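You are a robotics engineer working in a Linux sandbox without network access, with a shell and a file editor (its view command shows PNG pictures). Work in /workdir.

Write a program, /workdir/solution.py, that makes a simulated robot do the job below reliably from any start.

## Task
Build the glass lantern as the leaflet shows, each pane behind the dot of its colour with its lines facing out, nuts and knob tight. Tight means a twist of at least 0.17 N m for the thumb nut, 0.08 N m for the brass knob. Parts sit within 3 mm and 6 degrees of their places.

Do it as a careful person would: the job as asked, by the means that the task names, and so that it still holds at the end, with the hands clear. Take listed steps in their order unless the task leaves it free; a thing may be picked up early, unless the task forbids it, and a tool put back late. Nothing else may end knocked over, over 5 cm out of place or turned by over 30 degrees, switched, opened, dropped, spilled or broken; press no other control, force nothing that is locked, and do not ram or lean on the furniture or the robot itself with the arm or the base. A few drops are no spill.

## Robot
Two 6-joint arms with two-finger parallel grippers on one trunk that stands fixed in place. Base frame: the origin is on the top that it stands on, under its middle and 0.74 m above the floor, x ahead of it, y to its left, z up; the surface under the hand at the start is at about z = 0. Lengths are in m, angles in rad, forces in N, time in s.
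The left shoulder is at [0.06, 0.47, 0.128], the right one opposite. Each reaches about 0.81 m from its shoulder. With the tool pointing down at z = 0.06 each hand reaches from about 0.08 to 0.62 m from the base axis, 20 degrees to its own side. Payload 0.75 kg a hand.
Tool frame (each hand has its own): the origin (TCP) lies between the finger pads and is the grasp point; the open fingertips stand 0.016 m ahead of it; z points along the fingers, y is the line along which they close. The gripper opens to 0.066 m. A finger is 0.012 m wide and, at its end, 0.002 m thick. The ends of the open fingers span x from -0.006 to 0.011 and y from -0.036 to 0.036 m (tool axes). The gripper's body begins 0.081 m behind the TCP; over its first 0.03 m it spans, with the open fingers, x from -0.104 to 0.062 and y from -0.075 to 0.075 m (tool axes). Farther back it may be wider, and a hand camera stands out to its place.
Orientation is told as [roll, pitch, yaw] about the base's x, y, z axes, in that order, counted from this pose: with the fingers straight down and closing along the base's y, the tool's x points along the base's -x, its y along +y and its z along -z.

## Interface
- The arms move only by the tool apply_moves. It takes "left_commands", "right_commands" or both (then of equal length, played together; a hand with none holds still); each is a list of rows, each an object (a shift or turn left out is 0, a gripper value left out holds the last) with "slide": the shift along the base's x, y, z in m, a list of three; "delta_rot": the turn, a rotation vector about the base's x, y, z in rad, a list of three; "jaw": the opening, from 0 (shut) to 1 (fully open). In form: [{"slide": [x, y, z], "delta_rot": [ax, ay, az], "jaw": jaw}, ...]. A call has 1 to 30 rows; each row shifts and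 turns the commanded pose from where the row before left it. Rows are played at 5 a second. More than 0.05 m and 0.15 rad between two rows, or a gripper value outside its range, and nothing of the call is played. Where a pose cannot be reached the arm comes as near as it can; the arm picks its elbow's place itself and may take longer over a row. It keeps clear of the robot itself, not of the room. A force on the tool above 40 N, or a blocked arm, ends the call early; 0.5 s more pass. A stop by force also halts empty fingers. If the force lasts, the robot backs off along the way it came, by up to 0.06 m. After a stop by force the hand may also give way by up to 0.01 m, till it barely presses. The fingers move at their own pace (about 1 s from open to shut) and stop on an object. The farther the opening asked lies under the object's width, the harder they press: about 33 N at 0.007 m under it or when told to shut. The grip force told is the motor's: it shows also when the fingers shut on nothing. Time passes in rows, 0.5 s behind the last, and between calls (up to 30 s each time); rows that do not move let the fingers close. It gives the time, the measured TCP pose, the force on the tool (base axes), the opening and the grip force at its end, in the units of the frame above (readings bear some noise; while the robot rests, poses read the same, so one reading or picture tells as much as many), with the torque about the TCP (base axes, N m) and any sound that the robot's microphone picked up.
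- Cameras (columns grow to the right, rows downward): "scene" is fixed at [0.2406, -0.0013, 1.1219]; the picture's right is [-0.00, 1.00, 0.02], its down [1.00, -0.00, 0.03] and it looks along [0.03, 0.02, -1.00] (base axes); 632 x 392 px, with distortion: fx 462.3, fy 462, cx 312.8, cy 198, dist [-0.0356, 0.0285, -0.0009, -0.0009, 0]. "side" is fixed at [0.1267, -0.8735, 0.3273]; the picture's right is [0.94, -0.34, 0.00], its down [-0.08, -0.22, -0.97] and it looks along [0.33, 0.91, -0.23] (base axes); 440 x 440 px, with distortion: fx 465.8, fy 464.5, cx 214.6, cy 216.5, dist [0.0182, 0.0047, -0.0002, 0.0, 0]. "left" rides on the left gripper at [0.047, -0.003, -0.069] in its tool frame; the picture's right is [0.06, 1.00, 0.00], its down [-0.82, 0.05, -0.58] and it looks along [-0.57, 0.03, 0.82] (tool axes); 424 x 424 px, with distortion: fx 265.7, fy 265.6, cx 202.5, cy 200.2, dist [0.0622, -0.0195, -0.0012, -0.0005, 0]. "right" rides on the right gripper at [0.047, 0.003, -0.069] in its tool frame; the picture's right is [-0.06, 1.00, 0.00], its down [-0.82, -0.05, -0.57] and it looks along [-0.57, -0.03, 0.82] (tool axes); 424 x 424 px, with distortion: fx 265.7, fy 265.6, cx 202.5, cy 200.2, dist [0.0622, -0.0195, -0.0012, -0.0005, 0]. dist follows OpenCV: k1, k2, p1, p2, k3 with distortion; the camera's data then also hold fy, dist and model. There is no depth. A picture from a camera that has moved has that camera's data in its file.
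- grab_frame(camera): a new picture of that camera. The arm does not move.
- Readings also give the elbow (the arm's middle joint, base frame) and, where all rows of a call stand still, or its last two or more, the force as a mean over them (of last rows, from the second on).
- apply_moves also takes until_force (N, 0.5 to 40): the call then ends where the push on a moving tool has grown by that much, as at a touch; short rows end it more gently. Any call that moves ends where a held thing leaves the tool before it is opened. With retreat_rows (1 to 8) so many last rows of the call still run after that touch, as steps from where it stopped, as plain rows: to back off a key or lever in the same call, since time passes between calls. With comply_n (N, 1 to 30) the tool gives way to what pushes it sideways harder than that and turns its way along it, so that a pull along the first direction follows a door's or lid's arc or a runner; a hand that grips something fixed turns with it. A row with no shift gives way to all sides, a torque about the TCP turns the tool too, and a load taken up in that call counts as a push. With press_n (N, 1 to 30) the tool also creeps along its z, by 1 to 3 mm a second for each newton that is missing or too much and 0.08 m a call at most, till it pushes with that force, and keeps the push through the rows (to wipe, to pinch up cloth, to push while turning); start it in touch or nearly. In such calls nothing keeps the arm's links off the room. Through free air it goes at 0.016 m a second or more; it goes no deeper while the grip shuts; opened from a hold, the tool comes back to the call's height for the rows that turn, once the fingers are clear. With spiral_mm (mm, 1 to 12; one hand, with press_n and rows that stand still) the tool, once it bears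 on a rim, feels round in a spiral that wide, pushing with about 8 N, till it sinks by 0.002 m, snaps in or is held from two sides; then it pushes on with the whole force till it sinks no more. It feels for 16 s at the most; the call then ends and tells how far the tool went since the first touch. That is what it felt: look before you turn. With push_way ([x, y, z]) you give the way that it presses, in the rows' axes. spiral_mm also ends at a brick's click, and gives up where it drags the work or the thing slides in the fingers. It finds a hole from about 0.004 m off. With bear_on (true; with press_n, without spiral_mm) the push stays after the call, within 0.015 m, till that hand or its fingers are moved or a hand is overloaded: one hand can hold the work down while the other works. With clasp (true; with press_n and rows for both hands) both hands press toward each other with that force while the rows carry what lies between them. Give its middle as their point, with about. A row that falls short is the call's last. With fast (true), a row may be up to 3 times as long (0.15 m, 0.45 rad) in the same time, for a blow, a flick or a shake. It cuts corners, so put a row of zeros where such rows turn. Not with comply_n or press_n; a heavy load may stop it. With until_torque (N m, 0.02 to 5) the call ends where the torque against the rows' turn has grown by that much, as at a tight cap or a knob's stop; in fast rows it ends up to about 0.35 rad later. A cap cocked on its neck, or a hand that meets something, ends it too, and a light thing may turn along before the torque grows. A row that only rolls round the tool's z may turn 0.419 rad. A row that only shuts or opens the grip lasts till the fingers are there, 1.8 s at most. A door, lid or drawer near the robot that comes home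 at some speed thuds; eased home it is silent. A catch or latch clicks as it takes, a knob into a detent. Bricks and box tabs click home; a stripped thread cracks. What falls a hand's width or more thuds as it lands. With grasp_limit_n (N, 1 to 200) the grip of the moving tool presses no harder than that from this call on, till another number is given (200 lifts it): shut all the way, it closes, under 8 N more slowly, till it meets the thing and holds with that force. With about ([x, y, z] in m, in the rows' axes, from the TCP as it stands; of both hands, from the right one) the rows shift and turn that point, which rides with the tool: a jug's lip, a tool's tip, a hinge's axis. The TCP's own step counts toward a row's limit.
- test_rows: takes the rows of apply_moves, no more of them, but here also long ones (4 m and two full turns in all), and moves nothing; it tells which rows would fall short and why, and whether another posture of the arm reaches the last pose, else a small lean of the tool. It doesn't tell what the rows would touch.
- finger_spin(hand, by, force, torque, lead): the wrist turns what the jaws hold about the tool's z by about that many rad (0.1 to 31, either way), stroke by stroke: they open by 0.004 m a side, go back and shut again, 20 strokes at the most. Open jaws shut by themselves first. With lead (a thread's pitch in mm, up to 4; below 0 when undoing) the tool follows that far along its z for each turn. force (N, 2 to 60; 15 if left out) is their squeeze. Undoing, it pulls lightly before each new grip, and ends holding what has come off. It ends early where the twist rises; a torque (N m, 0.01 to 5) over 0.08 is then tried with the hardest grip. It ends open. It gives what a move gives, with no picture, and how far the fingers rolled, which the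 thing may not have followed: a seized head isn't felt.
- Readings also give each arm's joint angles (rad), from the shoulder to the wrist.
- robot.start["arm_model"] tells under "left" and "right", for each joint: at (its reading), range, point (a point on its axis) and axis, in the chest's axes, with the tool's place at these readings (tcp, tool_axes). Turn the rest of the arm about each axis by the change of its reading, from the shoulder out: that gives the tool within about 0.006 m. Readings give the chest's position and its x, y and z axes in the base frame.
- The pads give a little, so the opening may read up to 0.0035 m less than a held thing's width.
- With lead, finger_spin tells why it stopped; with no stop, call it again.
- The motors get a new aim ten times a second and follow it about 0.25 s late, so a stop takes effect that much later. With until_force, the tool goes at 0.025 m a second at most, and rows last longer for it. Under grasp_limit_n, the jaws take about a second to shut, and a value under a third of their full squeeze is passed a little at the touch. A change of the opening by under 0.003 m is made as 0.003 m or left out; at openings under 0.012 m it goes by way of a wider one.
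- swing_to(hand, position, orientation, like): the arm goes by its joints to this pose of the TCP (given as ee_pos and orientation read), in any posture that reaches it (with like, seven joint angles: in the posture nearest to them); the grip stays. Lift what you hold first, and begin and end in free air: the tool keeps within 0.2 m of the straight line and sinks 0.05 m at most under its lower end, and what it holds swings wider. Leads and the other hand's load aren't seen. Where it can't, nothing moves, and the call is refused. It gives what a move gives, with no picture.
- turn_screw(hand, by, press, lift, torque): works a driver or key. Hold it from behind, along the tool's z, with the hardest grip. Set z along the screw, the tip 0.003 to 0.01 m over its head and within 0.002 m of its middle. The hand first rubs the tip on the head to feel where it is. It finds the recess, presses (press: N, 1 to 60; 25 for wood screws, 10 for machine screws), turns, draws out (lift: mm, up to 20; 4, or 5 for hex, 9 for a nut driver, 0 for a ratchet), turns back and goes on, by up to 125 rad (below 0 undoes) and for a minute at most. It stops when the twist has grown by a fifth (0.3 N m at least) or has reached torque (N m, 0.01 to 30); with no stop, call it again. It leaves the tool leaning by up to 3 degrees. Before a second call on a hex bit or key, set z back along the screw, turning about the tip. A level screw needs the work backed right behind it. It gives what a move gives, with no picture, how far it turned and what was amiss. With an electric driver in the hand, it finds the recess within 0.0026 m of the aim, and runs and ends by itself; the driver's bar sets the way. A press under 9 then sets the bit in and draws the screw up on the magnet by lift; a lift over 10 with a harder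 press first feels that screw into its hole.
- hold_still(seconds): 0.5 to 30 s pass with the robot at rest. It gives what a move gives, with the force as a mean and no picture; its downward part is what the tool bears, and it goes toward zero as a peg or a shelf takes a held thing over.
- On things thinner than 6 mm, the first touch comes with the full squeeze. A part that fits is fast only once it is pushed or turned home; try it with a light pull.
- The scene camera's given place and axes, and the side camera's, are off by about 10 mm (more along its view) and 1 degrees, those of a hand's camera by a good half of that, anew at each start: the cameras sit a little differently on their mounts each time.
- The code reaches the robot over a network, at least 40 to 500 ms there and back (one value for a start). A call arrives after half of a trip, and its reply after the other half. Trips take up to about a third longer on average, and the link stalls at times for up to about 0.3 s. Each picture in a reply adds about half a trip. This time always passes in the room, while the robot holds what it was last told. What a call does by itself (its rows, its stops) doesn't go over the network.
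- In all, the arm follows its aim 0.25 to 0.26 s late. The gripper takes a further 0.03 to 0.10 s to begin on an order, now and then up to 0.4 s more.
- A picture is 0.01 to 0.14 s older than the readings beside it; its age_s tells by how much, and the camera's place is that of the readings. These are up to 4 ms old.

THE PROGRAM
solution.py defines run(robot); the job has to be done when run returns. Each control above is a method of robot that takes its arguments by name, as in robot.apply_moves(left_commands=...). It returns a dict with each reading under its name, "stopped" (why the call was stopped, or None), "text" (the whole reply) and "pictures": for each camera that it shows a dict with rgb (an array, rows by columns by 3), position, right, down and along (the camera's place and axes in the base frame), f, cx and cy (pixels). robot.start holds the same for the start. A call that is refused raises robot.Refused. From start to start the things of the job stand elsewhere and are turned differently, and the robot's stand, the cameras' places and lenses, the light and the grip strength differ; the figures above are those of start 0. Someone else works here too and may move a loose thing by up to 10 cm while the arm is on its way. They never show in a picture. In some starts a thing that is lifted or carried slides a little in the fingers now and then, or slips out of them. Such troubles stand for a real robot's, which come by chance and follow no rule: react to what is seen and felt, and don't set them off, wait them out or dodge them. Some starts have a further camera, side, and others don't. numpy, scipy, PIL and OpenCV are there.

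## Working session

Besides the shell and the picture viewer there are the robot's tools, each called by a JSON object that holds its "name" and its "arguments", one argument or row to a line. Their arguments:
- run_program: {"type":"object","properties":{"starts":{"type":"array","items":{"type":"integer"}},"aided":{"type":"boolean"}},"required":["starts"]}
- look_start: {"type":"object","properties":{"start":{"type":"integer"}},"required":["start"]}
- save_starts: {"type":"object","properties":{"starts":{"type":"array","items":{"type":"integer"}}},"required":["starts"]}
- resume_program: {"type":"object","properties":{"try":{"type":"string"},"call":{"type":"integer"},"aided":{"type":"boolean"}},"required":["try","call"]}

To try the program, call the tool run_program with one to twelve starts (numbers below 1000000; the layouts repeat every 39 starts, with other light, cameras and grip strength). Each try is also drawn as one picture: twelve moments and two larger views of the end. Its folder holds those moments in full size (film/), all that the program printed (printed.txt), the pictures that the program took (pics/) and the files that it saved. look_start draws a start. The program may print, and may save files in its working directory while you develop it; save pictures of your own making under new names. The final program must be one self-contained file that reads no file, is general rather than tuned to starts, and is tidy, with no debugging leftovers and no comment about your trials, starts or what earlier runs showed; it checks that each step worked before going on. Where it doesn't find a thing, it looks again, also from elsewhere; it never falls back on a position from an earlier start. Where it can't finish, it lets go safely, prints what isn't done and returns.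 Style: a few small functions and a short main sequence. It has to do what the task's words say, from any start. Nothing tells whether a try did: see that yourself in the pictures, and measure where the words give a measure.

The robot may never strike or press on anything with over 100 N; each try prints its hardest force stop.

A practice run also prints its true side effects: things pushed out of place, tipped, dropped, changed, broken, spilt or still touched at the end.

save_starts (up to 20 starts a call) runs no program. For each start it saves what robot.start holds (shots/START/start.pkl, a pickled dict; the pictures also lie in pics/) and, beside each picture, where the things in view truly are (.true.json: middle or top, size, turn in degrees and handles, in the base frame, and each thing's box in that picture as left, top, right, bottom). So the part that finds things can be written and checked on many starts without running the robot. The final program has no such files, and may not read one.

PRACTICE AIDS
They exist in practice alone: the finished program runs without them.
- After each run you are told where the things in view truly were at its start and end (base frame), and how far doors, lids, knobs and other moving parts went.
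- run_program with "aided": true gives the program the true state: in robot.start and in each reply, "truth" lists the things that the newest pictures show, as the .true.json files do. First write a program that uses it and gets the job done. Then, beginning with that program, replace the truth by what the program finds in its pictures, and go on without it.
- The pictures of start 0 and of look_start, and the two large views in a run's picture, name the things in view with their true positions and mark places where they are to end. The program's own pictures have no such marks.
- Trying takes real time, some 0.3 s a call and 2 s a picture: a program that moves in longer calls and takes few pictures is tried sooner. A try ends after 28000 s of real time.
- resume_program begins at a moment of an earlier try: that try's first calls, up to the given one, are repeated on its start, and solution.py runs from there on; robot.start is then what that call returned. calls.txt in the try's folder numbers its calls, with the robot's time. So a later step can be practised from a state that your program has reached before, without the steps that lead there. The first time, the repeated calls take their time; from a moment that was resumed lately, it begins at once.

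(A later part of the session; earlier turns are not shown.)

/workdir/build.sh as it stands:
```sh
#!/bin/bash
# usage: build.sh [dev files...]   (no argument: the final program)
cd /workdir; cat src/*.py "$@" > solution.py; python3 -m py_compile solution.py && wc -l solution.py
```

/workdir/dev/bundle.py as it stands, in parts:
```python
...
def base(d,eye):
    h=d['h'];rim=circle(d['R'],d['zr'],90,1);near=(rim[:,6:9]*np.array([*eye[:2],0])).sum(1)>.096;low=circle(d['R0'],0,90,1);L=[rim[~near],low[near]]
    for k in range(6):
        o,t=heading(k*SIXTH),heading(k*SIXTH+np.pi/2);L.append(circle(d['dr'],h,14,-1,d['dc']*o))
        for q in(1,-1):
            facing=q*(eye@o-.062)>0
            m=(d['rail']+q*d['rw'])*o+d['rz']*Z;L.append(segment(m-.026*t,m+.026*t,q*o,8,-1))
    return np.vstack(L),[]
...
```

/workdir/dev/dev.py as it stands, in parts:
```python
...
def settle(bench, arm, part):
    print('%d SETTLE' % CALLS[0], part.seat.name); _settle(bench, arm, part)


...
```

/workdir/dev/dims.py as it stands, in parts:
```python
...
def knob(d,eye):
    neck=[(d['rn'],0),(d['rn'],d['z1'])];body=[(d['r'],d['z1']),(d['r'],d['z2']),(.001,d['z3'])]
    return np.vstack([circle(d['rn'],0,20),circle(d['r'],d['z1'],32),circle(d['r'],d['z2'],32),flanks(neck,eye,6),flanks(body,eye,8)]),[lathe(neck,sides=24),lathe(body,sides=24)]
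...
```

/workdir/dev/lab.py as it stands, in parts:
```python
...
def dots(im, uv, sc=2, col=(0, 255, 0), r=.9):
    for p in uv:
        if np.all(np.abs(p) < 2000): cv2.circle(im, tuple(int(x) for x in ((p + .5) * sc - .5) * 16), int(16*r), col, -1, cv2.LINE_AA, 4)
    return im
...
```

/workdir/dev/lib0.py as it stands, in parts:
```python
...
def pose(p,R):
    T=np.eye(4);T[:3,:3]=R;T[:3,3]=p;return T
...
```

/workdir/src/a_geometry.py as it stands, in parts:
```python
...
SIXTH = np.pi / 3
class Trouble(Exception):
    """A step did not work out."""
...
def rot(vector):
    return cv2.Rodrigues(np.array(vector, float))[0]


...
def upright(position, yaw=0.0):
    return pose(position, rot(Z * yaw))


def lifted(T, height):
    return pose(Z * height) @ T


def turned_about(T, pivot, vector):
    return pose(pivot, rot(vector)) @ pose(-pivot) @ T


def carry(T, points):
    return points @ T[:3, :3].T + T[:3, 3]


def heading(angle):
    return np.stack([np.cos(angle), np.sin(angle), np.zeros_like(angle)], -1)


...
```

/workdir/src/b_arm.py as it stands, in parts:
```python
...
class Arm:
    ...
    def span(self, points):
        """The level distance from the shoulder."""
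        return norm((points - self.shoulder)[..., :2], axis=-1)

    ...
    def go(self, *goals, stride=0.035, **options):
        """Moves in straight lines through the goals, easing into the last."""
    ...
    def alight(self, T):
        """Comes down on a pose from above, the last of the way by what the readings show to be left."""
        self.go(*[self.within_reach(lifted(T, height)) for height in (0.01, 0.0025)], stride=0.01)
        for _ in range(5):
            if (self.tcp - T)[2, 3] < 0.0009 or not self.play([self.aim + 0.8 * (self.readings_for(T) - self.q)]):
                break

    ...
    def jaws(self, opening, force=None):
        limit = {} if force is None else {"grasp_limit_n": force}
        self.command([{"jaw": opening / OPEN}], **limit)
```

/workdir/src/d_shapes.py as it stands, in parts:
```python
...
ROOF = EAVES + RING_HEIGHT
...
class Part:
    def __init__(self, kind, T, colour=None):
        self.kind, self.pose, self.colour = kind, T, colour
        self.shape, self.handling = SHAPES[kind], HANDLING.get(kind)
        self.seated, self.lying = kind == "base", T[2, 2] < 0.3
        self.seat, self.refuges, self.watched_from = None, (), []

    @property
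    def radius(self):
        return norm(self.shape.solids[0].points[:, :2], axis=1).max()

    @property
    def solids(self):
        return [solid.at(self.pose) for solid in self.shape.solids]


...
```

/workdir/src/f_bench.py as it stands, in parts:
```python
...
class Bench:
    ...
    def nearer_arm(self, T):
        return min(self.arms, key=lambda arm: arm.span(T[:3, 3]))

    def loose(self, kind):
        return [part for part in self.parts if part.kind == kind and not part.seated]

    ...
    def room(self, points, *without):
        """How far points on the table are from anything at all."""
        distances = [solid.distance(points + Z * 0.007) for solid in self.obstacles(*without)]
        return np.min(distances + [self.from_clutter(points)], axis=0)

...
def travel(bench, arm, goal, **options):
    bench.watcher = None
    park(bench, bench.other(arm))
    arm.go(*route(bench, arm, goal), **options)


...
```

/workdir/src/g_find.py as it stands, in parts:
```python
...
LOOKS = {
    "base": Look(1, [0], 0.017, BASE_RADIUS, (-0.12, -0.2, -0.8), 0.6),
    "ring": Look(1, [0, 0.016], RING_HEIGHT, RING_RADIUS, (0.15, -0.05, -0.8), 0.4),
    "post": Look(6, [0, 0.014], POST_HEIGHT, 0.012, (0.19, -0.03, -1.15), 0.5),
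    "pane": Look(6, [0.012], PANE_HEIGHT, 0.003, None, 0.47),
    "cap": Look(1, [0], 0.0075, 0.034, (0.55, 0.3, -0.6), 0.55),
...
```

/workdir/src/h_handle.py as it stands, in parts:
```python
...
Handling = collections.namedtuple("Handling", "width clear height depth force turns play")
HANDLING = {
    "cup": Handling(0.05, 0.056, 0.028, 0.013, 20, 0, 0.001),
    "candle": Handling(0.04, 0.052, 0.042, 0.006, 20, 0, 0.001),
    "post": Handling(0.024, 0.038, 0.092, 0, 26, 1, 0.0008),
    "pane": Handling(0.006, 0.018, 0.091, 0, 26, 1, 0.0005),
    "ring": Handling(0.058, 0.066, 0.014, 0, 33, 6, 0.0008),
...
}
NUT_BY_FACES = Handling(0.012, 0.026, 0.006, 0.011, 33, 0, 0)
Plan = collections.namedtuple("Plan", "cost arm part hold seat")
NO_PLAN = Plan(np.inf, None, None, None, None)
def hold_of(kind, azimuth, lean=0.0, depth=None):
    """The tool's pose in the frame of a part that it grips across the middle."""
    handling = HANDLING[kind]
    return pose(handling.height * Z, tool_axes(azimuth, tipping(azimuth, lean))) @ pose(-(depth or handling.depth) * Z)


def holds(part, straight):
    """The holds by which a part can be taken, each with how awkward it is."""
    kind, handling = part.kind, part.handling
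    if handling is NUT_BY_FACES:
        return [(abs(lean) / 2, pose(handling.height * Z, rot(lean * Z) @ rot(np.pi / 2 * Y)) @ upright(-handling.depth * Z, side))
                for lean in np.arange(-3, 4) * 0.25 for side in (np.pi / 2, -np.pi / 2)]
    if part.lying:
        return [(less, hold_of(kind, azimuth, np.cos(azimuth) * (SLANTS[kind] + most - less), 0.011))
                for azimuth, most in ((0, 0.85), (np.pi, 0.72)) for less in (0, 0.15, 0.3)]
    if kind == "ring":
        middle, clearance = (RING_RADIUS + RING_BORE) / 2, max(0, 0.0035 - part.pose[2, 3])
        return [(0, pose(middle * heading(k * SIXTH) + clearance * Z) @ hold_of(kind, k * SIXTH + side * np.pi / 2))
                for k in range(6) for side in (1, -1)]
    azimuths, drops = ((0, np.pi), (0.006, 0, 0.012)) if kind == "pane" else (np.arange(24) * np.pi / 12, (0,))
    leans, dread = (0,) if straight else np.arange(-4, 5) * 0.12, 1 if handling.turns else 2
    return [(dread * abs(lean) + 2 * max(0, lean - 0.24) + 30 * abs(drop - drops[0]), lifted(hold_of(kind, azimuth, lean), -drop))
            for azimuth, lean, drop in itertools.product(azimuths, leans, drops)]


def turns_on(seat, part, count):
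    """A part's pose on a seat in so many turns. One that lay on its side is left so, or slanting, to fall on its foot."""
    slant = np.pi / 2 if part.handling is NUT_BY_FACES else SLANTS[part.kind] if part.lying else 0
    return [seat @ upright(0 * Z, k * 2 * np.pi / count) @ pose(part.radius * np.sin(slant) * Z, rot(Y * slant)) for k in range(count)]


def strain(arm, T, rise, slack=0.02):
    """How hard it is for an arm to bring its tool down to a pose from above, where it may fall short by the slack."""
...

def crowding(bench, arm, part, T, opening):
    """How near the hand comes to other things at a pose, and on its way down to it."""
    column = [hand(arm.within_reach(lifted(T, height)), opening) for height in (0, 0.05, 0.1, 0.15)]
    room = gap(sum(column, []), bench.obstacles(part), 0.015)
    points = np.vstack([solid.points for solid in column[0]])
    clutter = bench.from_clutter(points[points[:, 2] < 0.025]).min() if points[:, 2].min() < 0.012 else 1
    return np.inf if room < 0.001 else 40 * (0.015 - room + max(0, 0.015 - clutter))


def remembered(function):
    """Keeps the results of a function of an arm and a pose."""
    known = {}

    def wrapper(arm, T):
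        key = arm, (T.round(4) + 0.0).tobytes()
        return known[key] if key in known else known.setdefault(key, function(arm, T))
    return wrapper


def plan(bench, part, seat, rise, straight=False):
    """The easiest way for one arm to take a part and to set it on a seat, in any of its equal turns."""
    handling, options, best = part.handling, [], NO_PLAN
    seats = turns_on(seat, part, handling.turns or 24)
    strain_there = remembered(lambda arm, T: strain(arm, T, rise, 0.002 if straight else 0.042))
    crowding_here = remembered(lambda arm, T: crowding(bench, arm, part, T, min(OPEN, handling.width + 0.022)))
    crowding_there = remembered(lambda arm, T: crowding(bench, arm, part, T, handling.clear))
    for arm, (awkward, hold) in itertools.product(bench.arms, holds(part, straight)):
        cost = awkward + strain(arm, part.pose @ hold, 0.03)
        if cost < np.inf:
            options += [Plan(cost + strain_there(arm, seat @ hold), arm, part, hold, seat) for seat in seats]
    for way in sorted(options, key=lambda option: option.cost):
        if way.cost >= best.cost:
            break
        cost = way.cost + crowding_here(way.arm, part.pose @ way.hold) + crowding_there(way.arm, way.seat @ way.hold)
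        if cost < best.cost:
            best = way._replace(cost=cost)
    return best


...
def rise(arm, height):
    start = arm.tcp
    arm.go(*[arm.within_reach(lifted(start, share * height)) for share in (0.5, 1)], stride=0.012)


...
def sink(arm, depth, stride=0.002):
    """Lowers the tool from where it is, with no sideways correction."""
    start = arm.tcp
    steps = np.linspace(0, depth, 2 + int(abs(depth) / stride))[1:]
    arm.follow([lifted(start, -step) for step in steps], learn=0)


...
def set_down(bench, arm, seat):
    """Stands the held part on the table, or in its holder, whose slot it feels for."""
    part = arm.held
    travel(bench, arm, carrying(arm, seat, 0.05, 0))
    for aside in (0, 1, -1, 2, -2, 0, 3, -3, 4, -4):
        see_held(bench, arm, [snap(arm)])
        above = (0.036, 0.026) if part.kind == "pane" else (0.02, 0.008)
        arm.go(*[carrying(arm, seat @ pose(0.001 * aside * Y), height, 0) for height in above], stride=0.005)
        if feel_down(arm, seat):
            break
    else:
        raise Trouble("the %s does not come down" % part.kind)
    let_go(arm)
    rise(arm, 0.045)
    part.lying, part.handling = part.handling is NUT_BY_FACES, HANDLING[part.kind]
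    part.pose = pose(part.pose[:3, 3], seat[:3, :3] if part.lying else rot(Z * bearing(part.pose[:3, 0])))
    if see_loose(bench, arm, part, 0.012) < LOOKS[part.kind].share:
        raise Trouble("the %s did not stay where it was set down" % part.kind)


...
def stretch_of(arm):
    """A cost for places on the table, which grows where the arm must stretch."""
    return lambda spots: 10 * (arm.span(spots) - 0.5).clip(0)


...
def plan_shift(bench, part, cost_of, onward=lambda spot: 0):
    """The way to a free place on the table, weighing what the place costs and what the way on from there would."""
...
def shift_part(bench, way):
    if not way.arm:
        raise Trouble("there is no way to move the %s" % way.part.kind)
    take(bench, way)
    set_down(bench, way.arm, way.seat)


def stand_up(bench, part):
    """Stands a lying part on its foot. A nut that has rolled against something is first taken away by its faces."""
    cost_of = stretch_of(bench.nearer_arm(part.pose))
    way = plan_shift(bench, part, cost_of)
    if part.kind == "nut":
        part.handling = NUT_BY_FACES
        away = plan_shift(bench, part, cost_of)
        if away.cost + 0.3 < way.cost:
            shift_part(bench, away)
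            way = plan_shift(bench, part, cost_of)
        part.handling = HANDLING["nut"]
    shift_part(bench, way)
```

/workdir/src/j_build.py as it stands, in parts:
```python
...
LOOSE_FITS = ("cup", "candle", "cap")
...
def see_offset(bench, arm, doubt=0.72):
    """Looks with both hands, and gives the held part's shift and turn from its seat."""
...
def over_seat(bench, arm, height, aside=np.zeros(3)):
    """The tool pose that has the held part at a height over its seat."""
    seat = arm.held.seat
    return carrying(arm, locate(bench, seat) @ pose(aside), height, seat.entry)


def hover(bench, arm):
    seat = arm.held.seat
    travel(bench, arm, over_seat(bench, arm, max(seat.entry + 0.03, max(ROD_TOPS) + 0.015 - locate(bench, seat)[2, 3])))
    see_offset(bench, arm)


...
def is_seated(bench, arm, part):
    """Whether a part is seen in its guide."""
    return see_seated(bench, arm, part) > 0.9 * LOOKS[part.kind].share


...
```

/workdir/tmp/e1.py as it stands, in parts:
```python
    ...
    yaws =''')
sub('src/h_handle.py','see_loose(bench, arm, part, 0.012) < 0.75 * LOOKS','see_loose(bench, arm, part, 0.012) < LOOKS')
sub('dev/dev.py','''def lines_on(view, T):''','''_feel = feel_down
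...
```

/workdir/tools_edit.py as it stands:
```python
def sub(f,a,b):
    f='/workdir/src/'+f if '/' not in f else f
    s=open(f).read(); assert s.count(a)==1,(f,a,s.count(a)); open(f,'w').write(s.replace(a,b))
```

```bash
cd /workdir && find runs -name log.pkl | head; cat > tmp/e.py <<'EOF'
from tools_edit import sub
f='src/h_handle.py'
sub(f,'''NUT_BY_FACES = Handling(0.012, 0.026, 0.006, 0.011, 33, 0, 0)
''','''AS_IT_LIES = {"nut": Handling(0.012, 0.026, 0.006, 0.011, 33, 0, 0), "knob": Handling(0.025, 0.039, 0.017, 0.011, 33, 0, 0)}
''')
sub(f,'''    if handling is NUT_BY_FACES:
        return [(abs(lean) / 2, pose(handling.height * Z, rot(lean * Z) @ rot(np.pi / 2 * Y)) @ upright(-handling.depth * Z, side))
                for lean in np.arange(-3, 4) * 0.25 for side in (np.pi / 2, -np.pi / 2)]
''','''    if part.stays_lying:
        pads, sides = (Z, (np.pi / 2, -np.pi / 2)) if kind == "nut" else (Y, (0, np.pi))
        return [(abs(lean) / 2, pose(handling.height * Z, rot(lean * pads) @ rot(np.pi / 2 * Y)) @ upright(-handling.depth * Z, side))
                for lean in np.arange(-3, 4) * 0.25 for side in sides]
''')
sub(f,'''np.pi / 2 if part.handling is NUT_BY_FACES else''','''np.pi / 2 if part.stays_lying else''')
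sub(f,'''part.lying, part.handling = part.handling is NUT_BY_FACES, HANDLING[part.kind]''','''part.lying, part.handling = part.stays_lying, HANDLING[part.kind]''')
sub(f,'''    """Stands a lying part on its foot. A nut that has rolled against something is first taken away by its faces."""
    cost_of = stretch_of(bench.nearer_arm(part.pose))
    way = plan_shift(bench, part, cost_of)
    if part.kind == "nut":
        part.handling = NUT_BY_FACES
        away = plan_shift(bench, part, cost_of)
        if away.cost + 0.3 < way.cost:
            shift_part(bench, away)
            way = plan_shift(bench, part, cost_of)
        part.handling = HANDLING["nut"]
    shift_part(bench, way)''','''    """Stands a lying part on its foot. One that lies awkwardly for that is first carried off as it lies."""
    cost_of = stretch_of(bench.nearer_arm(part.pose))
    way = plan_shift(bench, part, cost_of)
    part.handling = AS_IT_LIES[part.kind]
    away = plan_shift(bench, part, cost_of)
    if away.cost + 0.3 < way.cost:
        shift_part(bench, away)
        way = plan_shift(bench, part, cost_of)
    part.handling = HANDLING[part.kind]
    shift_part(bench, way)''')
sub('src/d_shapes.py','''    @property
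    def radius(self):''','''    @property
    def stays_lying(self):
        return self.handling is AS_IT_LIES.get(self.kind)

    @property
    def radius(self):''')
EOF
./py tmp/e.py; cat py; cp dev/dry.py tmp/dry.py; ./build.sh dev/hooks.py dev/dev.py; export OMP_NUM_THREADS=1; (./py tmp/dry.py 101 111 127 > tmp/o1.txt 2>&1 & ./py tmp/dry.py 129 133 115 > tmp/o2.txt 2>&1; wait); cut -c1-500 tmp/o1.txt tmp/o2.txt
```

```text
runs/018_start7/log.pkl
runs/004_start3/log.pkl
runs/008_start0/log.pkl
runs/017_start7/log.pkl
runs/013_start20/log.pkl
runs/011_start20/log.pkl
runs/012_start20/log.pkl
runs/004_start1/log.pkl
runs/003_start0/log.pkl
runs/006_start0/log.pkl
#!/bin/bash
cd /workdir; rm -f tmp/m1.png; PYTHONPATH=$PYTHONPATH:/workdir python3 "$@"
2305 solution.py
101 | 38s | missing {} | 0 SHIFTED nut  [0.243 0.225] [0.11  0.068] | 0 SHIFTED nut  [0.221 0.37 ] [0.19  0.292] | 0 SHIFTED nut  [0.19  0.292] [0.11  0.068] | 0 SHIFTED knob lying [ 0.491 -0.105] [ 0.526 -0.316] | Trouble: there is no way to move the knob | 0 SHIFTED knob lying [ 0.526 -0.316] [ 0.526 -0.316] | Trouble: there is no way to move the knob | 0 SHIFTED knob lying [ 0.526 -0.316] [ 0.526 -0.316] | Trouble: there is no way to move the knob | 0 SHIFTED knob lying [ 0.526 -0.316] [ 0.52
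111 | 36s | missing {} | 0 SHIFTED nut  [0.242 0.214] [0.11  0.068] | 0 SHIFTED nut  [0.128 0.336] [0.174 0.276] | 0 SHIFTED knob lying [ 0.548 -0.219] [ 0.526 -0.3  ] | Trouble: there is no way to move the knob | 0 SHIFTED knob lying [ 0.526 -0.3  ] [ 0.526 -0.316] | Trouble: there is no way to move the knob | 0 SHIFTED knob lying [ 0.526 -0.316] [ 0.526 -0.316] | Trouble: there is no way to move the knob | 0 SHIFTED knob lying [ 0.526 -0.316] [ 0.526 -0.316] | Trouble: there is no way to move 
127 | 25s | missing {} | 0 SHIFTED nut  [0.178 0.272] [ 0.365 -0.011] | 0 SHIFTED nut  [0.141 0.323] [0.126 0.26 ] | 0 SHIFTED knob lying [ 0.461 -0.115] [ 0.51  -0.252] | 0 SHIFTED knob  [ 0.51  -0.252] [ 0.51  -0.252] | calls 1118 rows 6690
129 | 100s | missing {} | 0 SHIFTED cup  [0.108 0.025] [0.126 0.117] | 0 SHIFTED nut  [0.244 0.234] [0.11  0.068] | 0 SHIFTED nut  [0.176 0.231] [0.174 0.228] | Trouble: there is no way to move the knob | Trouble: there is no way to move the knob | Trouble: there is no way to move the knob | Trouble: there is no way to move the knob | Trouble: there is no way to move the knob | Trouble: there is no way to move the knob | Trouble: there is no way to move the knob | Trouble: there is no way to mov
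133 | 39s | missing {} | 0 SHIFTED cup  [ 0.127 -0.034] [ 0.11  -0.269] | 0 SHIFTED nut  [0.158 0.225] [0.11  0.068] | 0 SHIFTED nut  [0.176 0.381] [0.11  0.068] | 0 SHIFTED knob lying [ 0.069 -0.103] [ 0.334 -0.428] | Trouble: there is no way to move the knob | 0 SHIFTED knob lying [ 0.334 -0.428] [ 0.334 -0.428] | Trouble: there is no way to move the knob | 0 SHIFTED knob lying [ 0.334 -0.428] [ 0.334 -0.428] | Trouble: there is no way to move the knob | 0 SHIFTED knob lying [ 0.334 -0.428] [ 
115 | 30s | missing {} | 0 SHIFTED nut  [0.189 0.167] [0.11  0.068] | 0 SHIFTED nut lying [0.098 0.325] [0.11 0.26] | 0 SHIFTED nut  [0.11 0.26] [0.11 0.26] | 0 SHIFTED nut  [0.11 0.26] [0.11  0.068] | calls 1178 rows 7187
```

```bash
cd /workdir && cat > tmp/e.py <<'EOF'
from tools_edit import sub
f='src/h_handle.py'
sub(f,'''    for arm, (awkward, hold) in itertools.product(bench.arms, holds(part, straight)):
        cost = awkward + strain(arm, part.pose @ hold, 0.03)
        if cost < np.inf:
            options += [Plan(cost + strain_there(arm, seat @ hold), arm, part, hold, seat) for seat in seats]
''','''    strain_after = remembered(lambda arm, T: strain_of_taking(arm, Part(part.kind, T)) if part.stays_lying else 0)
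    for arm, (awkward, hold) in itertools.product(bench.arms, holds(part, straight)):
        cost = awkward + strain(arm, part.pose @ hold, 0.03)
        if cost < np.inf:
            options += [Plan(cost + strain_there(arm, seat @ hold) + strain_after(arm, seat), arm, part, hold, seat) for seat in seats]
''')
sub(f,'''def crowding(bench''','''def strain_of_taking(arm, part):
    return min(awkward + strain(arm, part.pose @ hold, 0.03) for awkward, hold in holds(part, False))


def crowding(bench''')
EOF
./py tmp/e.py; ./build.sh dev/hooks.py dev/dev.py; export OMP_NUM_THREADS=1; (./py tmp/dry.py 101 111 127 > tmp/o1.txt 2>&1 & ./py tmp/dry.py 133 115 121 > tmp/o2.txt 2>&1; wait); cut -c1-500 tmp/o1.txt tmp/o2.txt
```

```text
2310 solution.py
101 | 86s | missing {} | 0 SHIFTED nut  [0.243 0.225] [0.11  0.068] | 0 SHIFTED nut  [0.221 0.37 ] [0.19  0.292] | 0 SHIFTED nut  [0.19  0.292] [0.11  0.068] | 0 SHIFTED knob lying [ 0.491 -0.105] [ 0.526 -0.316] | Trouble: there is no way to move the knob | 0 SHIFTED knob lying [ 0.526 -0.316] [ 0.526 -0.316] | Trouble: there is no way to move the knob | 0 SHIFTED knob lying [ 0.526 -0.316] [ 0.526 -0.316] | Trouble: there is no way to move the knob | 0 SHIFTED knob lying [ 0.526 -0.316] [ 0.52
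111 | 24s | missing {} | 0 SHIFTED nut  [0.242 0.214] [0.11  0.068] | 0 SHIFTED nut  [0.128 0.336] [0.174 0.276] | 0 SHIFTED knob lying [ 0.548 -0.219] [ 0.526 -0.3  ] | 0 SHIFTED knob  [ 0.526 -0.3  ] [ 0.526 -0.316] | calls 1112 rows 6595
127 | 23s | missing {} | 0 SHIFTED nut  [0.178 0.272] [ 0.365 -0.011] | 0 SHIFTED nut  [0.141 0.323] [0.126 0.26 ] | 0 SHIFTED knob lying [ 0.461 -0.115] [ 0.51  -0.252] | 0 SHIFTED knob  [ 0.51  -0.252] [ 0.51  -0.252] | calls 1117 rows 6659
133 | 29s | missing {} | 0 SHIFTED cup  [ 0.127 -0.034] [ 0.11  -0.269] | 0 SHIFTED nut  [0.158 0.225] [0.11  0.068] | 0 SHIFTED nut  [0.176 0.381] [0.11  0.068] | 0 SHIFTED knob lying [ 0.069 -0.103] [ 0.334 -0.428] | 0 SHIFTED knob  [ 0.334 -0.428] [ 0.334 -0.428] | calls 1186 rows 7304
115 | 29s | missing {} | 0 SHIFTED nut  [0.189 0.167] [0.11  0.068] | 0 SHIFTED nut lying [0.098 0.325] [0.11 0.26] | 0 SHIFTED nut  [0.11 0.26] [0.11 0.26] | 0 SHIFTED nut  [0.11 0.26] [0.11  0.068] | calls 1178 rows 7196
121 | 29s | missing {} | 0 SHIFTED nut  [0.15  0.187] [0.11  0.068] | 0 SHIFTED nut lying [0.101 0.32 ] [0.27 0.42] | 0 SHIFTED nut  [0.27 0.42] [0.27 0.42] | 0 SHIFTED nut  [0.27 0.42] [0.11  0.068] | 0 SHIFTED knob  [ 0.62 -0.26] [ 0.526 -0.316] | calls 1139 rows 7055
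```

```bash
cd /workdir && grep -n "knob" tmp/dry101.txt | cut -c1-150 | sed -n 1,60p
```

```text
181:  0 moved knob [ 0.4911 -0.105   0.012 ] 6.123233995736766e-17
182:0 ---- knob
183:  0 plan none knob
184:  0 plan none knob
185:  0 plan none knob
186:  0 plan none knob
187:  0 plan none knob
188:  0 plan none knob
189:  0 plan none knob
190:  0 plan none knob
191:  0 plan none knob
192:  0 plan none knob
193:  0 plan none knob
194:  0 plan none knob
195:  0 plan none knob
196:  0 plan none knob
197:  0 plan none knob
198:  0 plan none knob
199:  0 plan knob  right cost 0.18 lean -0.97 q5 0.35 -> 1.03  (0.1s)
200:  0 grip knob opening 0.0230 off -0.1 0.1 -0.5 
201:0 SHIFTED knob lying [ 0.491 -0.105] [ 0.526 -0.316]
202:  0 plan none knob
203:  0 plan none knob
204:  0 plan none knob
205:  0 plan none knob
206:  0 plan none knob
207:  0 plan none knob
208:  0 plan none knob
209:  0 plan none knob
210:  0 plan none knob
211:  0 plan none knob
212:  0 plan none knob
213:  0 plan none knob
214:  0 plan none knob
215:  0 plan none knob
216:  0 plan none knob
217:  0 plan none knob
218:Trouble: there is no way to move the knob
220:0 ---- knob
221:  0 plan none knob
222:  0 plan none knob
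223:  0 plan none knob
224:  0 plan none knob
225:  0 plan none knob
226:  0 plan none knob
227:  0 plan none knob
228:  0 plan none knob
229:  0 plan none knob
230:  0 plan none knob
231:  0 plan none knob
232:  0 plan none knob
233:  0 plan none knob
234:  0 plan none knob
235:  0 plan none knob
236:  0 plan none knob
237:  0 plan knob  right cost 0.05 lean -1.00 q5 0.82 -> 0.82  (0.1s)
238:  0 grip knob opening 0.0230 off -0.0 0.0 -0.5 
239:0 SHIFTED knob lying [ 0.526 -0.316] [ 0.526 -0.316]
240:  0 plan none knob
241:  0 plan none knob
```

```bash
cd /workdir && cat > tmp/e.py <<'EOF'
from tools_edit import sub
f='src/h_handle.py'
sub(f,'''def strain_of_taking(arm, part):
    return min(awkward + strain(arm, part.pose @ hold, 0.03) for awkward, hold in holds(part, False))


''','')
sub(f,'''def remembered(function):''','''def effort_of_taking(bench, arm, part, T):
    """How hard it will be to take a part once it lies at a pose."""
    return min(awkward + strain(arm, T @ hold, 0.03) + crowding(bench, arm, part, T @ hold, 0.047)
               for awkward, hold in holds(Part(part.kind, T), False))


def remembered(function):''')
sub(f,'''    strain_after = remembered(lambda arm, T: strain_of_taking(arm, Part(part.kind, T)) if part.stays_lying else 0)
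''','''    effort_after = remembered(lambda arm, T: effort_of_taking(bench, arm, part, T) if part.stays_lying else 0)
''')
sub(f,'''strain_there(arm, seat @ hold) + strain_after(arm, seat), arm''','''strain_there(arm, seat @ hold), arm''')
sub(f,'''        cost = way.cost + crowding_here(way.arm, part.pose @ way.hold) + crowding_there(way.arm, way.seat @ way.hold)
''','''        cost = way.cost + crowding_here(way.arm, part.pose @ way.hold) + crowding_there(way.arm, way.seat @ way.hold)
        cost += effort_after(way.arm, way.seat)
''')
EOF
./py tmp/e.py; ./build.sh dev/hooks.py dev/dev.py; export OMP_NUM_THREADS=1; (./py tmp/dry.py 101 111  > tmp/o1.txt 2>&1 & ./py tmp/dry.py 133 115 > tmp/o2.txt 2>&1; wait); cut -c1-500 tmp/o1.txt tmp/o2.txt
```

```text
2313 solution.py
101 | 31s | missing {} | 0 SHIFTED nut  [0.243 0.225] [0.11  0.068] | 0 SHIFTED nut  [0.221 0.37 ] [0.19  0.292] | 0 SHIFTED nut  [0.19  0.292] [0.11  0.068] | 0 SHIFTED knob lying [ 0.491 -0.105] [ 0.526 -0.316] | 0 SHIFTED knob  [ 0.526 -0.316] [ 0.526 -0.316] | calls 1049 rows 6441
111 | 28s | missing {} | 0 SHIFTED nut  [0.242 0.214] [0.11  0.068] | 0 SHIFTED nut  [0.128 0.336] [0.174 0.276] | 0 SHIFTED knob lying [ 0.548 -0.219] [ 0.526 -0.3  ] | 0 SHIFTED knob  [ 0.526 -0.3  ] [ 0.526 -0.316] | calls 1112 rows 6595
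133 | 31s | missing {} | 0 SHIFTED cup  [ 0.127 -0.034] [ 0.11  -0.269] | 0 SHIFTED nut  [0.158 0.225] [0.11  0.068] | 0 SHIFTED nut  [0.176 0.381] [0.11  0.068] | 0 SHIFTED knob lying [ 0.069 -0.103] [ 0.334 -0.428] | 0 SHIFTED knob  [ 0.334 -0.428] [ 0.334 -0.428] | calls 1186 rows 7304
115 | 32s | missing {} | 0 SHIFTED nut  [0.189 0.167] [0.11  0.068] | 0 SHIFTED nut lying [0.098 0.325] [0.11 0.26] | 0 SHIFTED nut  [0.11 0.26] [0.11 0.26] | 0 SHIFTED nut  [0.11 0.26] [0.11  0.068] | calls 1178 rows 7196
```

```bash
cd /workdir && cat > dev/t2.py <<'EOF'


ONCE = set()
def once(*key):
    new = key not in ONCE; ONCE.add(key); return new


_centre = centre
def centre(bench, arm):
    name = arm.held.seat.name
    if arm.held.kind in LOOSE_FITS and once('centre', name):
        print('%d SABOTAGE off centre' % CALLS[0]); arm.alight(over_seat(bench, arm, -0.0005, 0.0028 * heading(1.0 + len(ONCE)))); see_offset(bench, arm, 0.4)
    elif name in ('post 1', 'post 4') and once('centre', name):
        print('%d SABOTAGE on rail' % CALLS[0]); rise(arm, 0.011)
        arm.go(turned_about(arm.tcp, arm.held.pose[:3, 3], (0.3 if name == 'post 1' else -0.18) * Z), learn=0); sink(arm, 0.009); see_offset(bench, arm, 0.4)
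    else: _centre(bench, arm)


_leave = leave
def leave(bench, arm, part):
    _leave(bench, arm, part)
    if part.kind in ('pane', 'ring') and once('leave', part.kind):
        is_seated(bench, arm, part); settle(bench, arm, part); _leave(bench, arm, part)


_start = start_thread
def start_thread(bench, arm):
    part = arm.held
    if part.seat.name == 'thumb nut 1' and once('drop'):
        print('%d SABOTAGE lay on roof' % CALLS[0]); hover(bench, arm)
        toppled = pose(0.012 * Z, rot(Y * 1.15)) @ pose(-0.006 * Z)
        spots = [upright(carry(bench.base.pose, 0.06 * heading(k * SIXTH) + (ROOF + 0.004) * Z), y) @ toppled for k in range(6) for y in np.arange(12) * np.pi / 6]
        cost = lambda S: strain(arm, S @ inv(arm.grip), 0.03) + crowding(bench, arm, part, S @ inv(arm.grip), 0.04)
        S = min(spots, key=cost); print('cost', cost(S))
        travel(bench, arm, lifted(S @ inv(arm.grip), 0.04)); arm.go(S @ inv(arm.grip), stride=0.01); arm.jaws(0.04); rise(arm, 0.04)
        raise Trouble('laid on the roof')
    _start(bench, arm)


_take = take
def take(bench, way):
    if way.part.seat and way.part.seat.name == 'thumb nut 2' and once('tip'):
        print('%d SABOTAGE tipped hold' % CALLS[0])
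        holds_ = [hold_of('nut', a, l) for a in np.arange(12) * np.pi / 6 for l in (0.4, -0.4)]
        way = way._replace(hold=min(holds_, key=lambda h: strain(way.arm, way.part.pose @ h, 0.03) + crowding(bench, way.arm, way.part, way.part.pose @ h, 0.047)))
    _take(bench, way)


def lay(bench, part):
    arm = bench.nearer_arm(part.pose); hold = hold_of(part.kind, 0, 0.85, 0.011)
    shift_part(bench, plan_shift(bench, part, lambda s: 10 * abs(arm.span(s) - 0.42) + 10 * (0.09 - bench.room(s, part)).clip(0)))
    toppled = pose(0.012 * Z, rot(Y * np.pi / 2)) @ pose(-0.6 * LOOKS[part.kind].top * Z)
    cost = lambda T: strain(arm, T @ hold, 0.03) + crowding(bench, arm, part, T @ hold, 0.047)
    part.pose = min(turns_on(part.pose, part, 12), key=cost)
    seats = sorted([upright(part.pose[:3, 3] * [1, 1, 0], y) @ toppled for y in np.arange(12) * np.pi / 6], key=cost)
    print('%d SABOTAGE lay' % CALLS[0], part.kind, cost(part.pose), cost(seats[0]))
    take(bench, Plan(0, arm, part, hold, seats[0]))
    set_down(bench, arm, seats[0]); raise Trouble('laid but seen standing')


_stand = stand_up
def stand_up(bench, part):
    print('%d STAND UP' % CALLS[0], part.kind, part.pose[:3, 3])
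    if part.pose[2, 3] < 0.05 and once('stand', part.kind):
        part.handling = AS_IT_LIES[part.kind]; shift_part(bench, plan_shift(bench, part, stretch_of(bench.nearer_arm(part.pose))))
    _stand(bench, part)


_install = install
def install(bench, seat):
    if seat.kind == 'pane' and seat.colour != bench.dots[0]: return
    if seat.name in ('thumb nut 3', 'knob') and bench.loose(seat.kind) and once('lay', seat.name):
        lay(bench, bench.loose(seat.kind)[0])
    _install(bench, seat)
EOF
./build.sh dev/hooks.py dev/dev.py dev/t2.py; cp -r src src_034
```

```text
2387 solution.py
```

{"name": "run_program", "arguments": {
  "starts": [7,22,24],
  "aided": true
}}

```text
start 7: the program ran to its end; ended at 7241 s after 3756 calls; force stops 0; side effects: none; picture: runs/034_start7/film.png
truly, at the start (base frame, m): slate lantern base middle [0.198, -0.024, 0.072], turned -84.0 degrees; grooved post middle [0.219, 0.276, 0.067], turned 29.0 degrees; grooved post middle [0.25, 0.219, 0.067], turned 29.0 degrees; grooved post middle [0.281, 0.162, 0.067], turned 29.0 degrees; grooved post middle [0.272, 0.305, 0.067], turned 29.0 degrees; grooved post middle [0.303, 0.248, 0.067], turned 29.0 degrees; grooved post middle [0.334, 0.191, 0.067], turned 29.0 degrees; red pane middle [0.211, -0.326, 0.062], turned -166.0 degrees; orange pane middle [0.181, -0.21, 0.062], turned -166.0 degrees; yellow pane middle [0.23, -0.404, 0.062], turned -166.0 degrees; green pane middle [0.191, -0.248, 0.062], turned -166.0 degrees; blue pane middle [0.221, -0.365, 0.062], turned -166.0 degrees; purple pane middle [0.201, -0.287, 0.062], turned -166.0 degrees; glass candle cup middle [0.432, 0.037, 0.016], turned 122.0 degrees; votive candle middle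 [0.599, -0.449, 0.025], turned -63.0 degrees; top ring middle [0.558, 0.256, 0.02], turned -96.0 degrees
truly, at the end (base frame, m): slate lantern base middle [0.208, -0.035, 0.072], turned -91.0 degrees; grooved post middle [0.207, -0.107, 0.073], turned -88.0 degrees; grooved post middle [0.145, -0.069, 0.073], turned -149.0 degrees; grooved post middle [0.211, 0.037, 0.078], turned -142.0 degrees; grooved post middle [0.269, -0.073, 0.073], turned -31.0 degrees; grooved post middle [0.272, -0.001, 0.073], turned 29.0 degrees; grooved post middle [0.146, 0.003, 0.073], turned 151.0 degrees; red pane middle [0.211, -0.326, 0.062], turned -166.0 degrees; orange pane middle [0.181, -0.21, 0.062], turned -166.0 degrees; yellow pane middle [0.23, -0.404, 0.062], turned -166.0 degrees; green pane middle [0.191, -0.248, 0.062], turned -166.0 degrees; blue pane middle [0.241, 0.019, 0.075], turned 146.0 degrees; purple pane middle [0.201, -0.287, 0.062], turned -166.0 degrees; glass candle cup middle [0.209, -0.034, 0.036], turned 74.0 degrees; votive candle middle [0.207, -0.034, 0.05], turned -95.0 degrees; top ring middle [0.207, -0.035, 0.135], turned 149.0 degrees
 0.68/102 L 0.61/216 off 0.7 1.4 -0.8 0.0 tilt -0.0 -0.0 | part -2.8 0.4 0.3 | base -1.1 -0.1 1.1 0.2 | cam -0.9 0.2 0.9
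  3700 M close_in 0.76/102 L 0.60/216 off 0.5 1.7 -0.8 0.0 tilt 0.0 -0.0 | part -2.0 0.3 -0.4 | base -0.1 0.1 0.4 0.2 | cam -0.2 0.3 0.3
  3701 grip nut opening 0.0222 off -0.6 0.5 -2.1 h -0.8
  3729 TIGHT False push 0 did 5.40/5.53 moved -0.6 0.5 1.4 w 22.2 M 4 5 3 -1 7 3 -1 3 4 2 2 2 3 4 6 0 4 0 4 12 0 5 4 0 3 1 6
  3740 M close_in 0.53/102 L 0.55/214 off 1.6 1.8 -1.5 0.0 tilt -0.0 -0.0 | part -1.5 1.6 -2.9 | base 0.8 0.3 -1.4 0.2 | cam 0.7 0.2 -1.5
  3745 M close_in 0.40/90 L 0.57/202 off 1.1 -0.3 -1.9 0.0 tilt -0.0 0.0 | part 0.5 1.1 -2.5 | base 0.5 0.1 -0.6 -0.1 | cam 0.4 0.0 -0.7
  3749 M close_in 0.37/97 L 0.57/198 off 0.5 0.3 -1.5 0.0 tilt -0.0 -0.0 | part -0.1 0.0 -2.1 | base 0.2 -0.2 -0.5 -0.2 | cam 0.2 -0.0 -0.2
  3749 grip nut opening 0.0385 off -1.0 0.2 0.1 h -1.5
Trouble: the nut is no longer where it was seen
Not done: thumb nut 3, cap, knob
3756 END

start 22: the program ran to its end; ended at 3733 s after 2357 calls; force stops 2, the hardest at 40 N; side effects: none; picture: runs/034_start22/film.png
truly, at the start (base frame, m): slate lantern base middle [0.19, -0.006, 0.072], turned -112.0 degrees; grooved post middle [0.235, 0.344, 0.067], turned 12.0 degrees; grooved post middle [0.249, 0.28, 0.067], turned 12.0 degrees; grooved post middle [0.263, 0.217, 0.067], turned 12.0 degrees; grooved post middle [0.294, 0.356, 0.067], turned 12.0 degrees; grooved post middle [0.308, 0.293, 0.067], turned 12.0 degrees; grooved post middle [0.321, 0.229, 0.067], turned 12.0 degrees; red pane middle [0.334, -0.31, 0.062], turned 165.0 degrees; orange pane middle [0.364, -0.194, 0.062], turned 165.0 degrees; yellow pane middle [0.313, -0.387, 0.062], turned 165.0 degrees; green pane middle [0.354, -0.233, 0.062], turned 165.0 degrees; blue pane middle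 [0.323, -0.349, 0.062], turned 165.0 degrees; purple pane middle [0.344, -0.271, 0.062], turned 165.0 degrees; glass candle cup middle [0.547, -0.465, 0.016], turned -32.0 degrees; votive candle middle [0.46, -0.184, 0.025], turned -2.0 degrees; top ring middle [0.52, 0.354, 0.02], turned -82.0 degrees
truly, at the end (base frame, m): slate lantern base middle [0.191, -0.017, 0.072], turned -119.0 degrees; grooved post middle [0.154, 0.045, 0.073], turned 123.0 degrees; grooved post middle [0.229, -0.078, 0.073], turned -59.0 degrees; grooved post middle [0.119, -0.017, 0.073], turned -178.0 degrees; grooved post middle [0.225, 0.047, 0.073], turned 62.0 degrees; grooved post middle [0.263, -0.015, 0.073], turned 0.0 degrees; red pane middle [0.334, -0.31, 0.062], turned 165.0 degrees; orange pane middle [0.364, -0.194, 0.062], turned 165.0 degrees; yellow pane middle [0.313, -0.387, 0.062], turned 165.0 degrees; green pane middle [0.354, -0.233, 0.062], turned 165.0 degrees; blue pane middle [0.244, 0.017, 0.075], turned 122.0 degrees; purple pane middle [0.344, -0.271, 0.062], turned 165.0 degrees; glass candle cup middle [0.19, -0.017, 0.036], turned 28.0 degrees; votive candle middle [0.189, -0.016, 0.05], turned 14.0 degrees; top ring middle [0.191, -0.017, 0.13], turned -119.0 degrees; copper cowl middle [0.19, -0.018, 0.149], turned -153.0 degrees
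e_in 0.75/137 L 0.82/485 off -0.2 -0.2 -0.3 0.0 tilt -0.0 0.0 | part -0.1 -0.3 -0.5 | base 0.2 -0.2 -0.2 -0.1 | cam 0.1 0.2 -0.1
  2322 grip knob opening 0.0239 off 0.5 0.3 1.3 h -0.3
  2324 TIGHT False push 11 did 0.19/5.42 moved -1.0 -0.7 -8.4 w 21.7 M 8
  2330 M close_in 0.65/136 L 0.82/500 off -0.2 0.1 -0.3 0.0 tilt 0.0 0.0 | part 0.3 -0.2 -0.3 | base 0.1 -0.1 -0.1 -0.1 | cam 0.1 -0.2 -0.1
  2331 grip knob opening 0.0238 off -0.0 0.1 -0.8 h -0.3
  2334 TIGHT False push 11 did 0.40/5.23 moved -2.0 -0.4 -9.4 w 22.0 M 10 6
  2341 M close_in 0.64/115 L 0.82/528 off -0.3 0.0 -0.3 0.0 tilt 0.0 0.0 | part -0.6 0.2 -0.2 | base -0.3 0.2 0.1 0.0 | cam -0.4 -0.3 -0.2
  2342 grip knob opening 0.0239 off -0.4 1.4 -0.9 h -0.3
  2345 TIGHT True push 12 did 0.29/4.83 moved -1.6 1.3 -7.2 w 23.9 M 18 16
  2350 M leave 0.75/133 L 0.84/560 off -0.2 -0.0 -0.5 0.0 tilt 0.0 0.0 | part 0.1 0.1 -0.7 | base 0.1 0.2 -0.2 -0.1 | cam 0.1 0.3 -0.2
2350 RESULT knob [-0.2 -0.  -0.5] 0.0 deg, share 0.75
2357 END

start 24: the program ran to its end; ended at 4241 s after 2386 calls; force stops 0; side effects: none; picture: runs/034_start24/film.png
truly, at the start (base frame, m): slate lantern base middle [0.181, 0.02, 0.072], turned 12.0 degrees; grooved post middle [0.261, 0.353, 0.067], turned -19.0 degrees; grooved post middle [0.24, 0.292, 0.067], turned -19.0 degrees; grooved post middle [0.219, 0.23, 0.067], turned -19.0 degrees; grooved post middle [0.318, 0.334, 0.067], turned -19.0 degrees; grooved post middle [0.297, 0.272, 0.067], turned -19.0 degrees; grooved post middle [0.276, 0.211, 0.067], turned -19.0 degrees; red pane middle [0.305, -0.322, 0.062], turned 170.0 degrees; orange pane middle [0.326, -0.203, 0.062], turned 170.0 degrees; yellow pane middle [0.291, -0.4, 0.062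], turned 170.0 degrees; green pane middle [0.319, -0.243, 0.062], turned 170.0 degrees; blue pane middle [0.298, -0.361, 0.062], turned 170.0 degrees; purple pane middle [0.312, -0.282, 0.062], turned 170.0 degrees; glass candle cup middle [0.444, 0.044, 0.016], turned 136.0 degrees; votive candle middle [0.166, -0.177, 0.025], turned -35.0 degrees; top ring middle [0.596, 0.352, 0.02], turned -107.0 degrees
truly, at the end (base frame, m): slate lantern base middle [0.2, -0.021, 0.072], turned -4.0 degrees; grooved post middle [0.168, 0.043, 0.073], turned 117.0 degrees; grooved post middle [0.232, -0.085, 0.073], turned -66.0 degrees; grooved post middle [0.128, -0.017, 0.073], turned 176.0 degrees; grooved post middle [0.24, 0.039, 0.073], turned 53.0 degrees; grooved post middle [0.272, -0.025, 0.073], turned -2.0 degrees; grooved post middle [0.16, -0.08, 0.073], turned -122.0 degrees; red pane middle [0.305, -0.322, 0.062], turned 170.0 degrees; orange pane middle [0.326, -0.203, 0.062], turned 170.0 degrees; yellow pane middle [0.256, 0.006, 0.075], turned 116.0 degrees; green pane middle [0.319, -0.243, 0.062], turned 170.0 degrees; blue pane middle [0.298, -0.361, 0.062], turned 170.0 degrees; purple pane middle [0.312, -0.282, 0.062], turned 170.0 degrees; glass candle cup middle [0.2, -0.019, 0.036], turned 100.0 degrees; votive candle middle [0.2, -0.021, 0.05], turned -113.0 degrees; top ring middle [0.2, -0.021, 0.13], turned 176.0 degrees
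 is no longer where it was seen
2158 RECOVER
  2230 LANTERN -0.0 0.1 0.2 -0.0 -0.0 0.0 1s
2230 STOCK complete 10s knobL(453,-427,10)
2230 ---- knob
2230 STAND UP knob [ 0.4531 -0.428   0.0107]
  2230 plan knob  right cost 0.06 lean -0.89 q5 0.04 -> 2.57  (0.0s)
  2230 plan knob  right cost 0.00 lean -1.00 q5 0.05 -> 0.10  (0.1s)
  2233 fit loose/take knob 0.41 n[93] 0.4 -0.0 0.4 -0.0 0.0 0.9
Trouble: the knob is no longer as it was seen
2233 RECOVER
  2305 LANTERN 0.1 -0.1 -0.0 0.0 0.0 0.1 1s
2305 STOCK {'knob': -1} 7s
2305 ---- knob
Trouble: no knob was found
2305 RECOVER
  2377 LANTERN -0.1 0.2 -0.0 0.0 0.0 -0.1 1s
2377 STOCK complete 6s knobL(453,-428,11)
2377 ---- knob
2377 STAND UP knob [ 0.4532 -0.4282  0.0115]
  2377 plan knob  right cost 0.06 lean -0.89 q5 0.04 -> 2.57  (0.0s)
  2377 plan knob  right cost 0.00 lean -1.00 q5 0.06 -> 0.10  (0.1s)
  2380 fit loose/take knob 0.39 n[94] -0.0 0.4 0.4 -0.0 0.0 0.9
Trouble: the knob is no longer as it was seen
Not done: knob
2386 END
```

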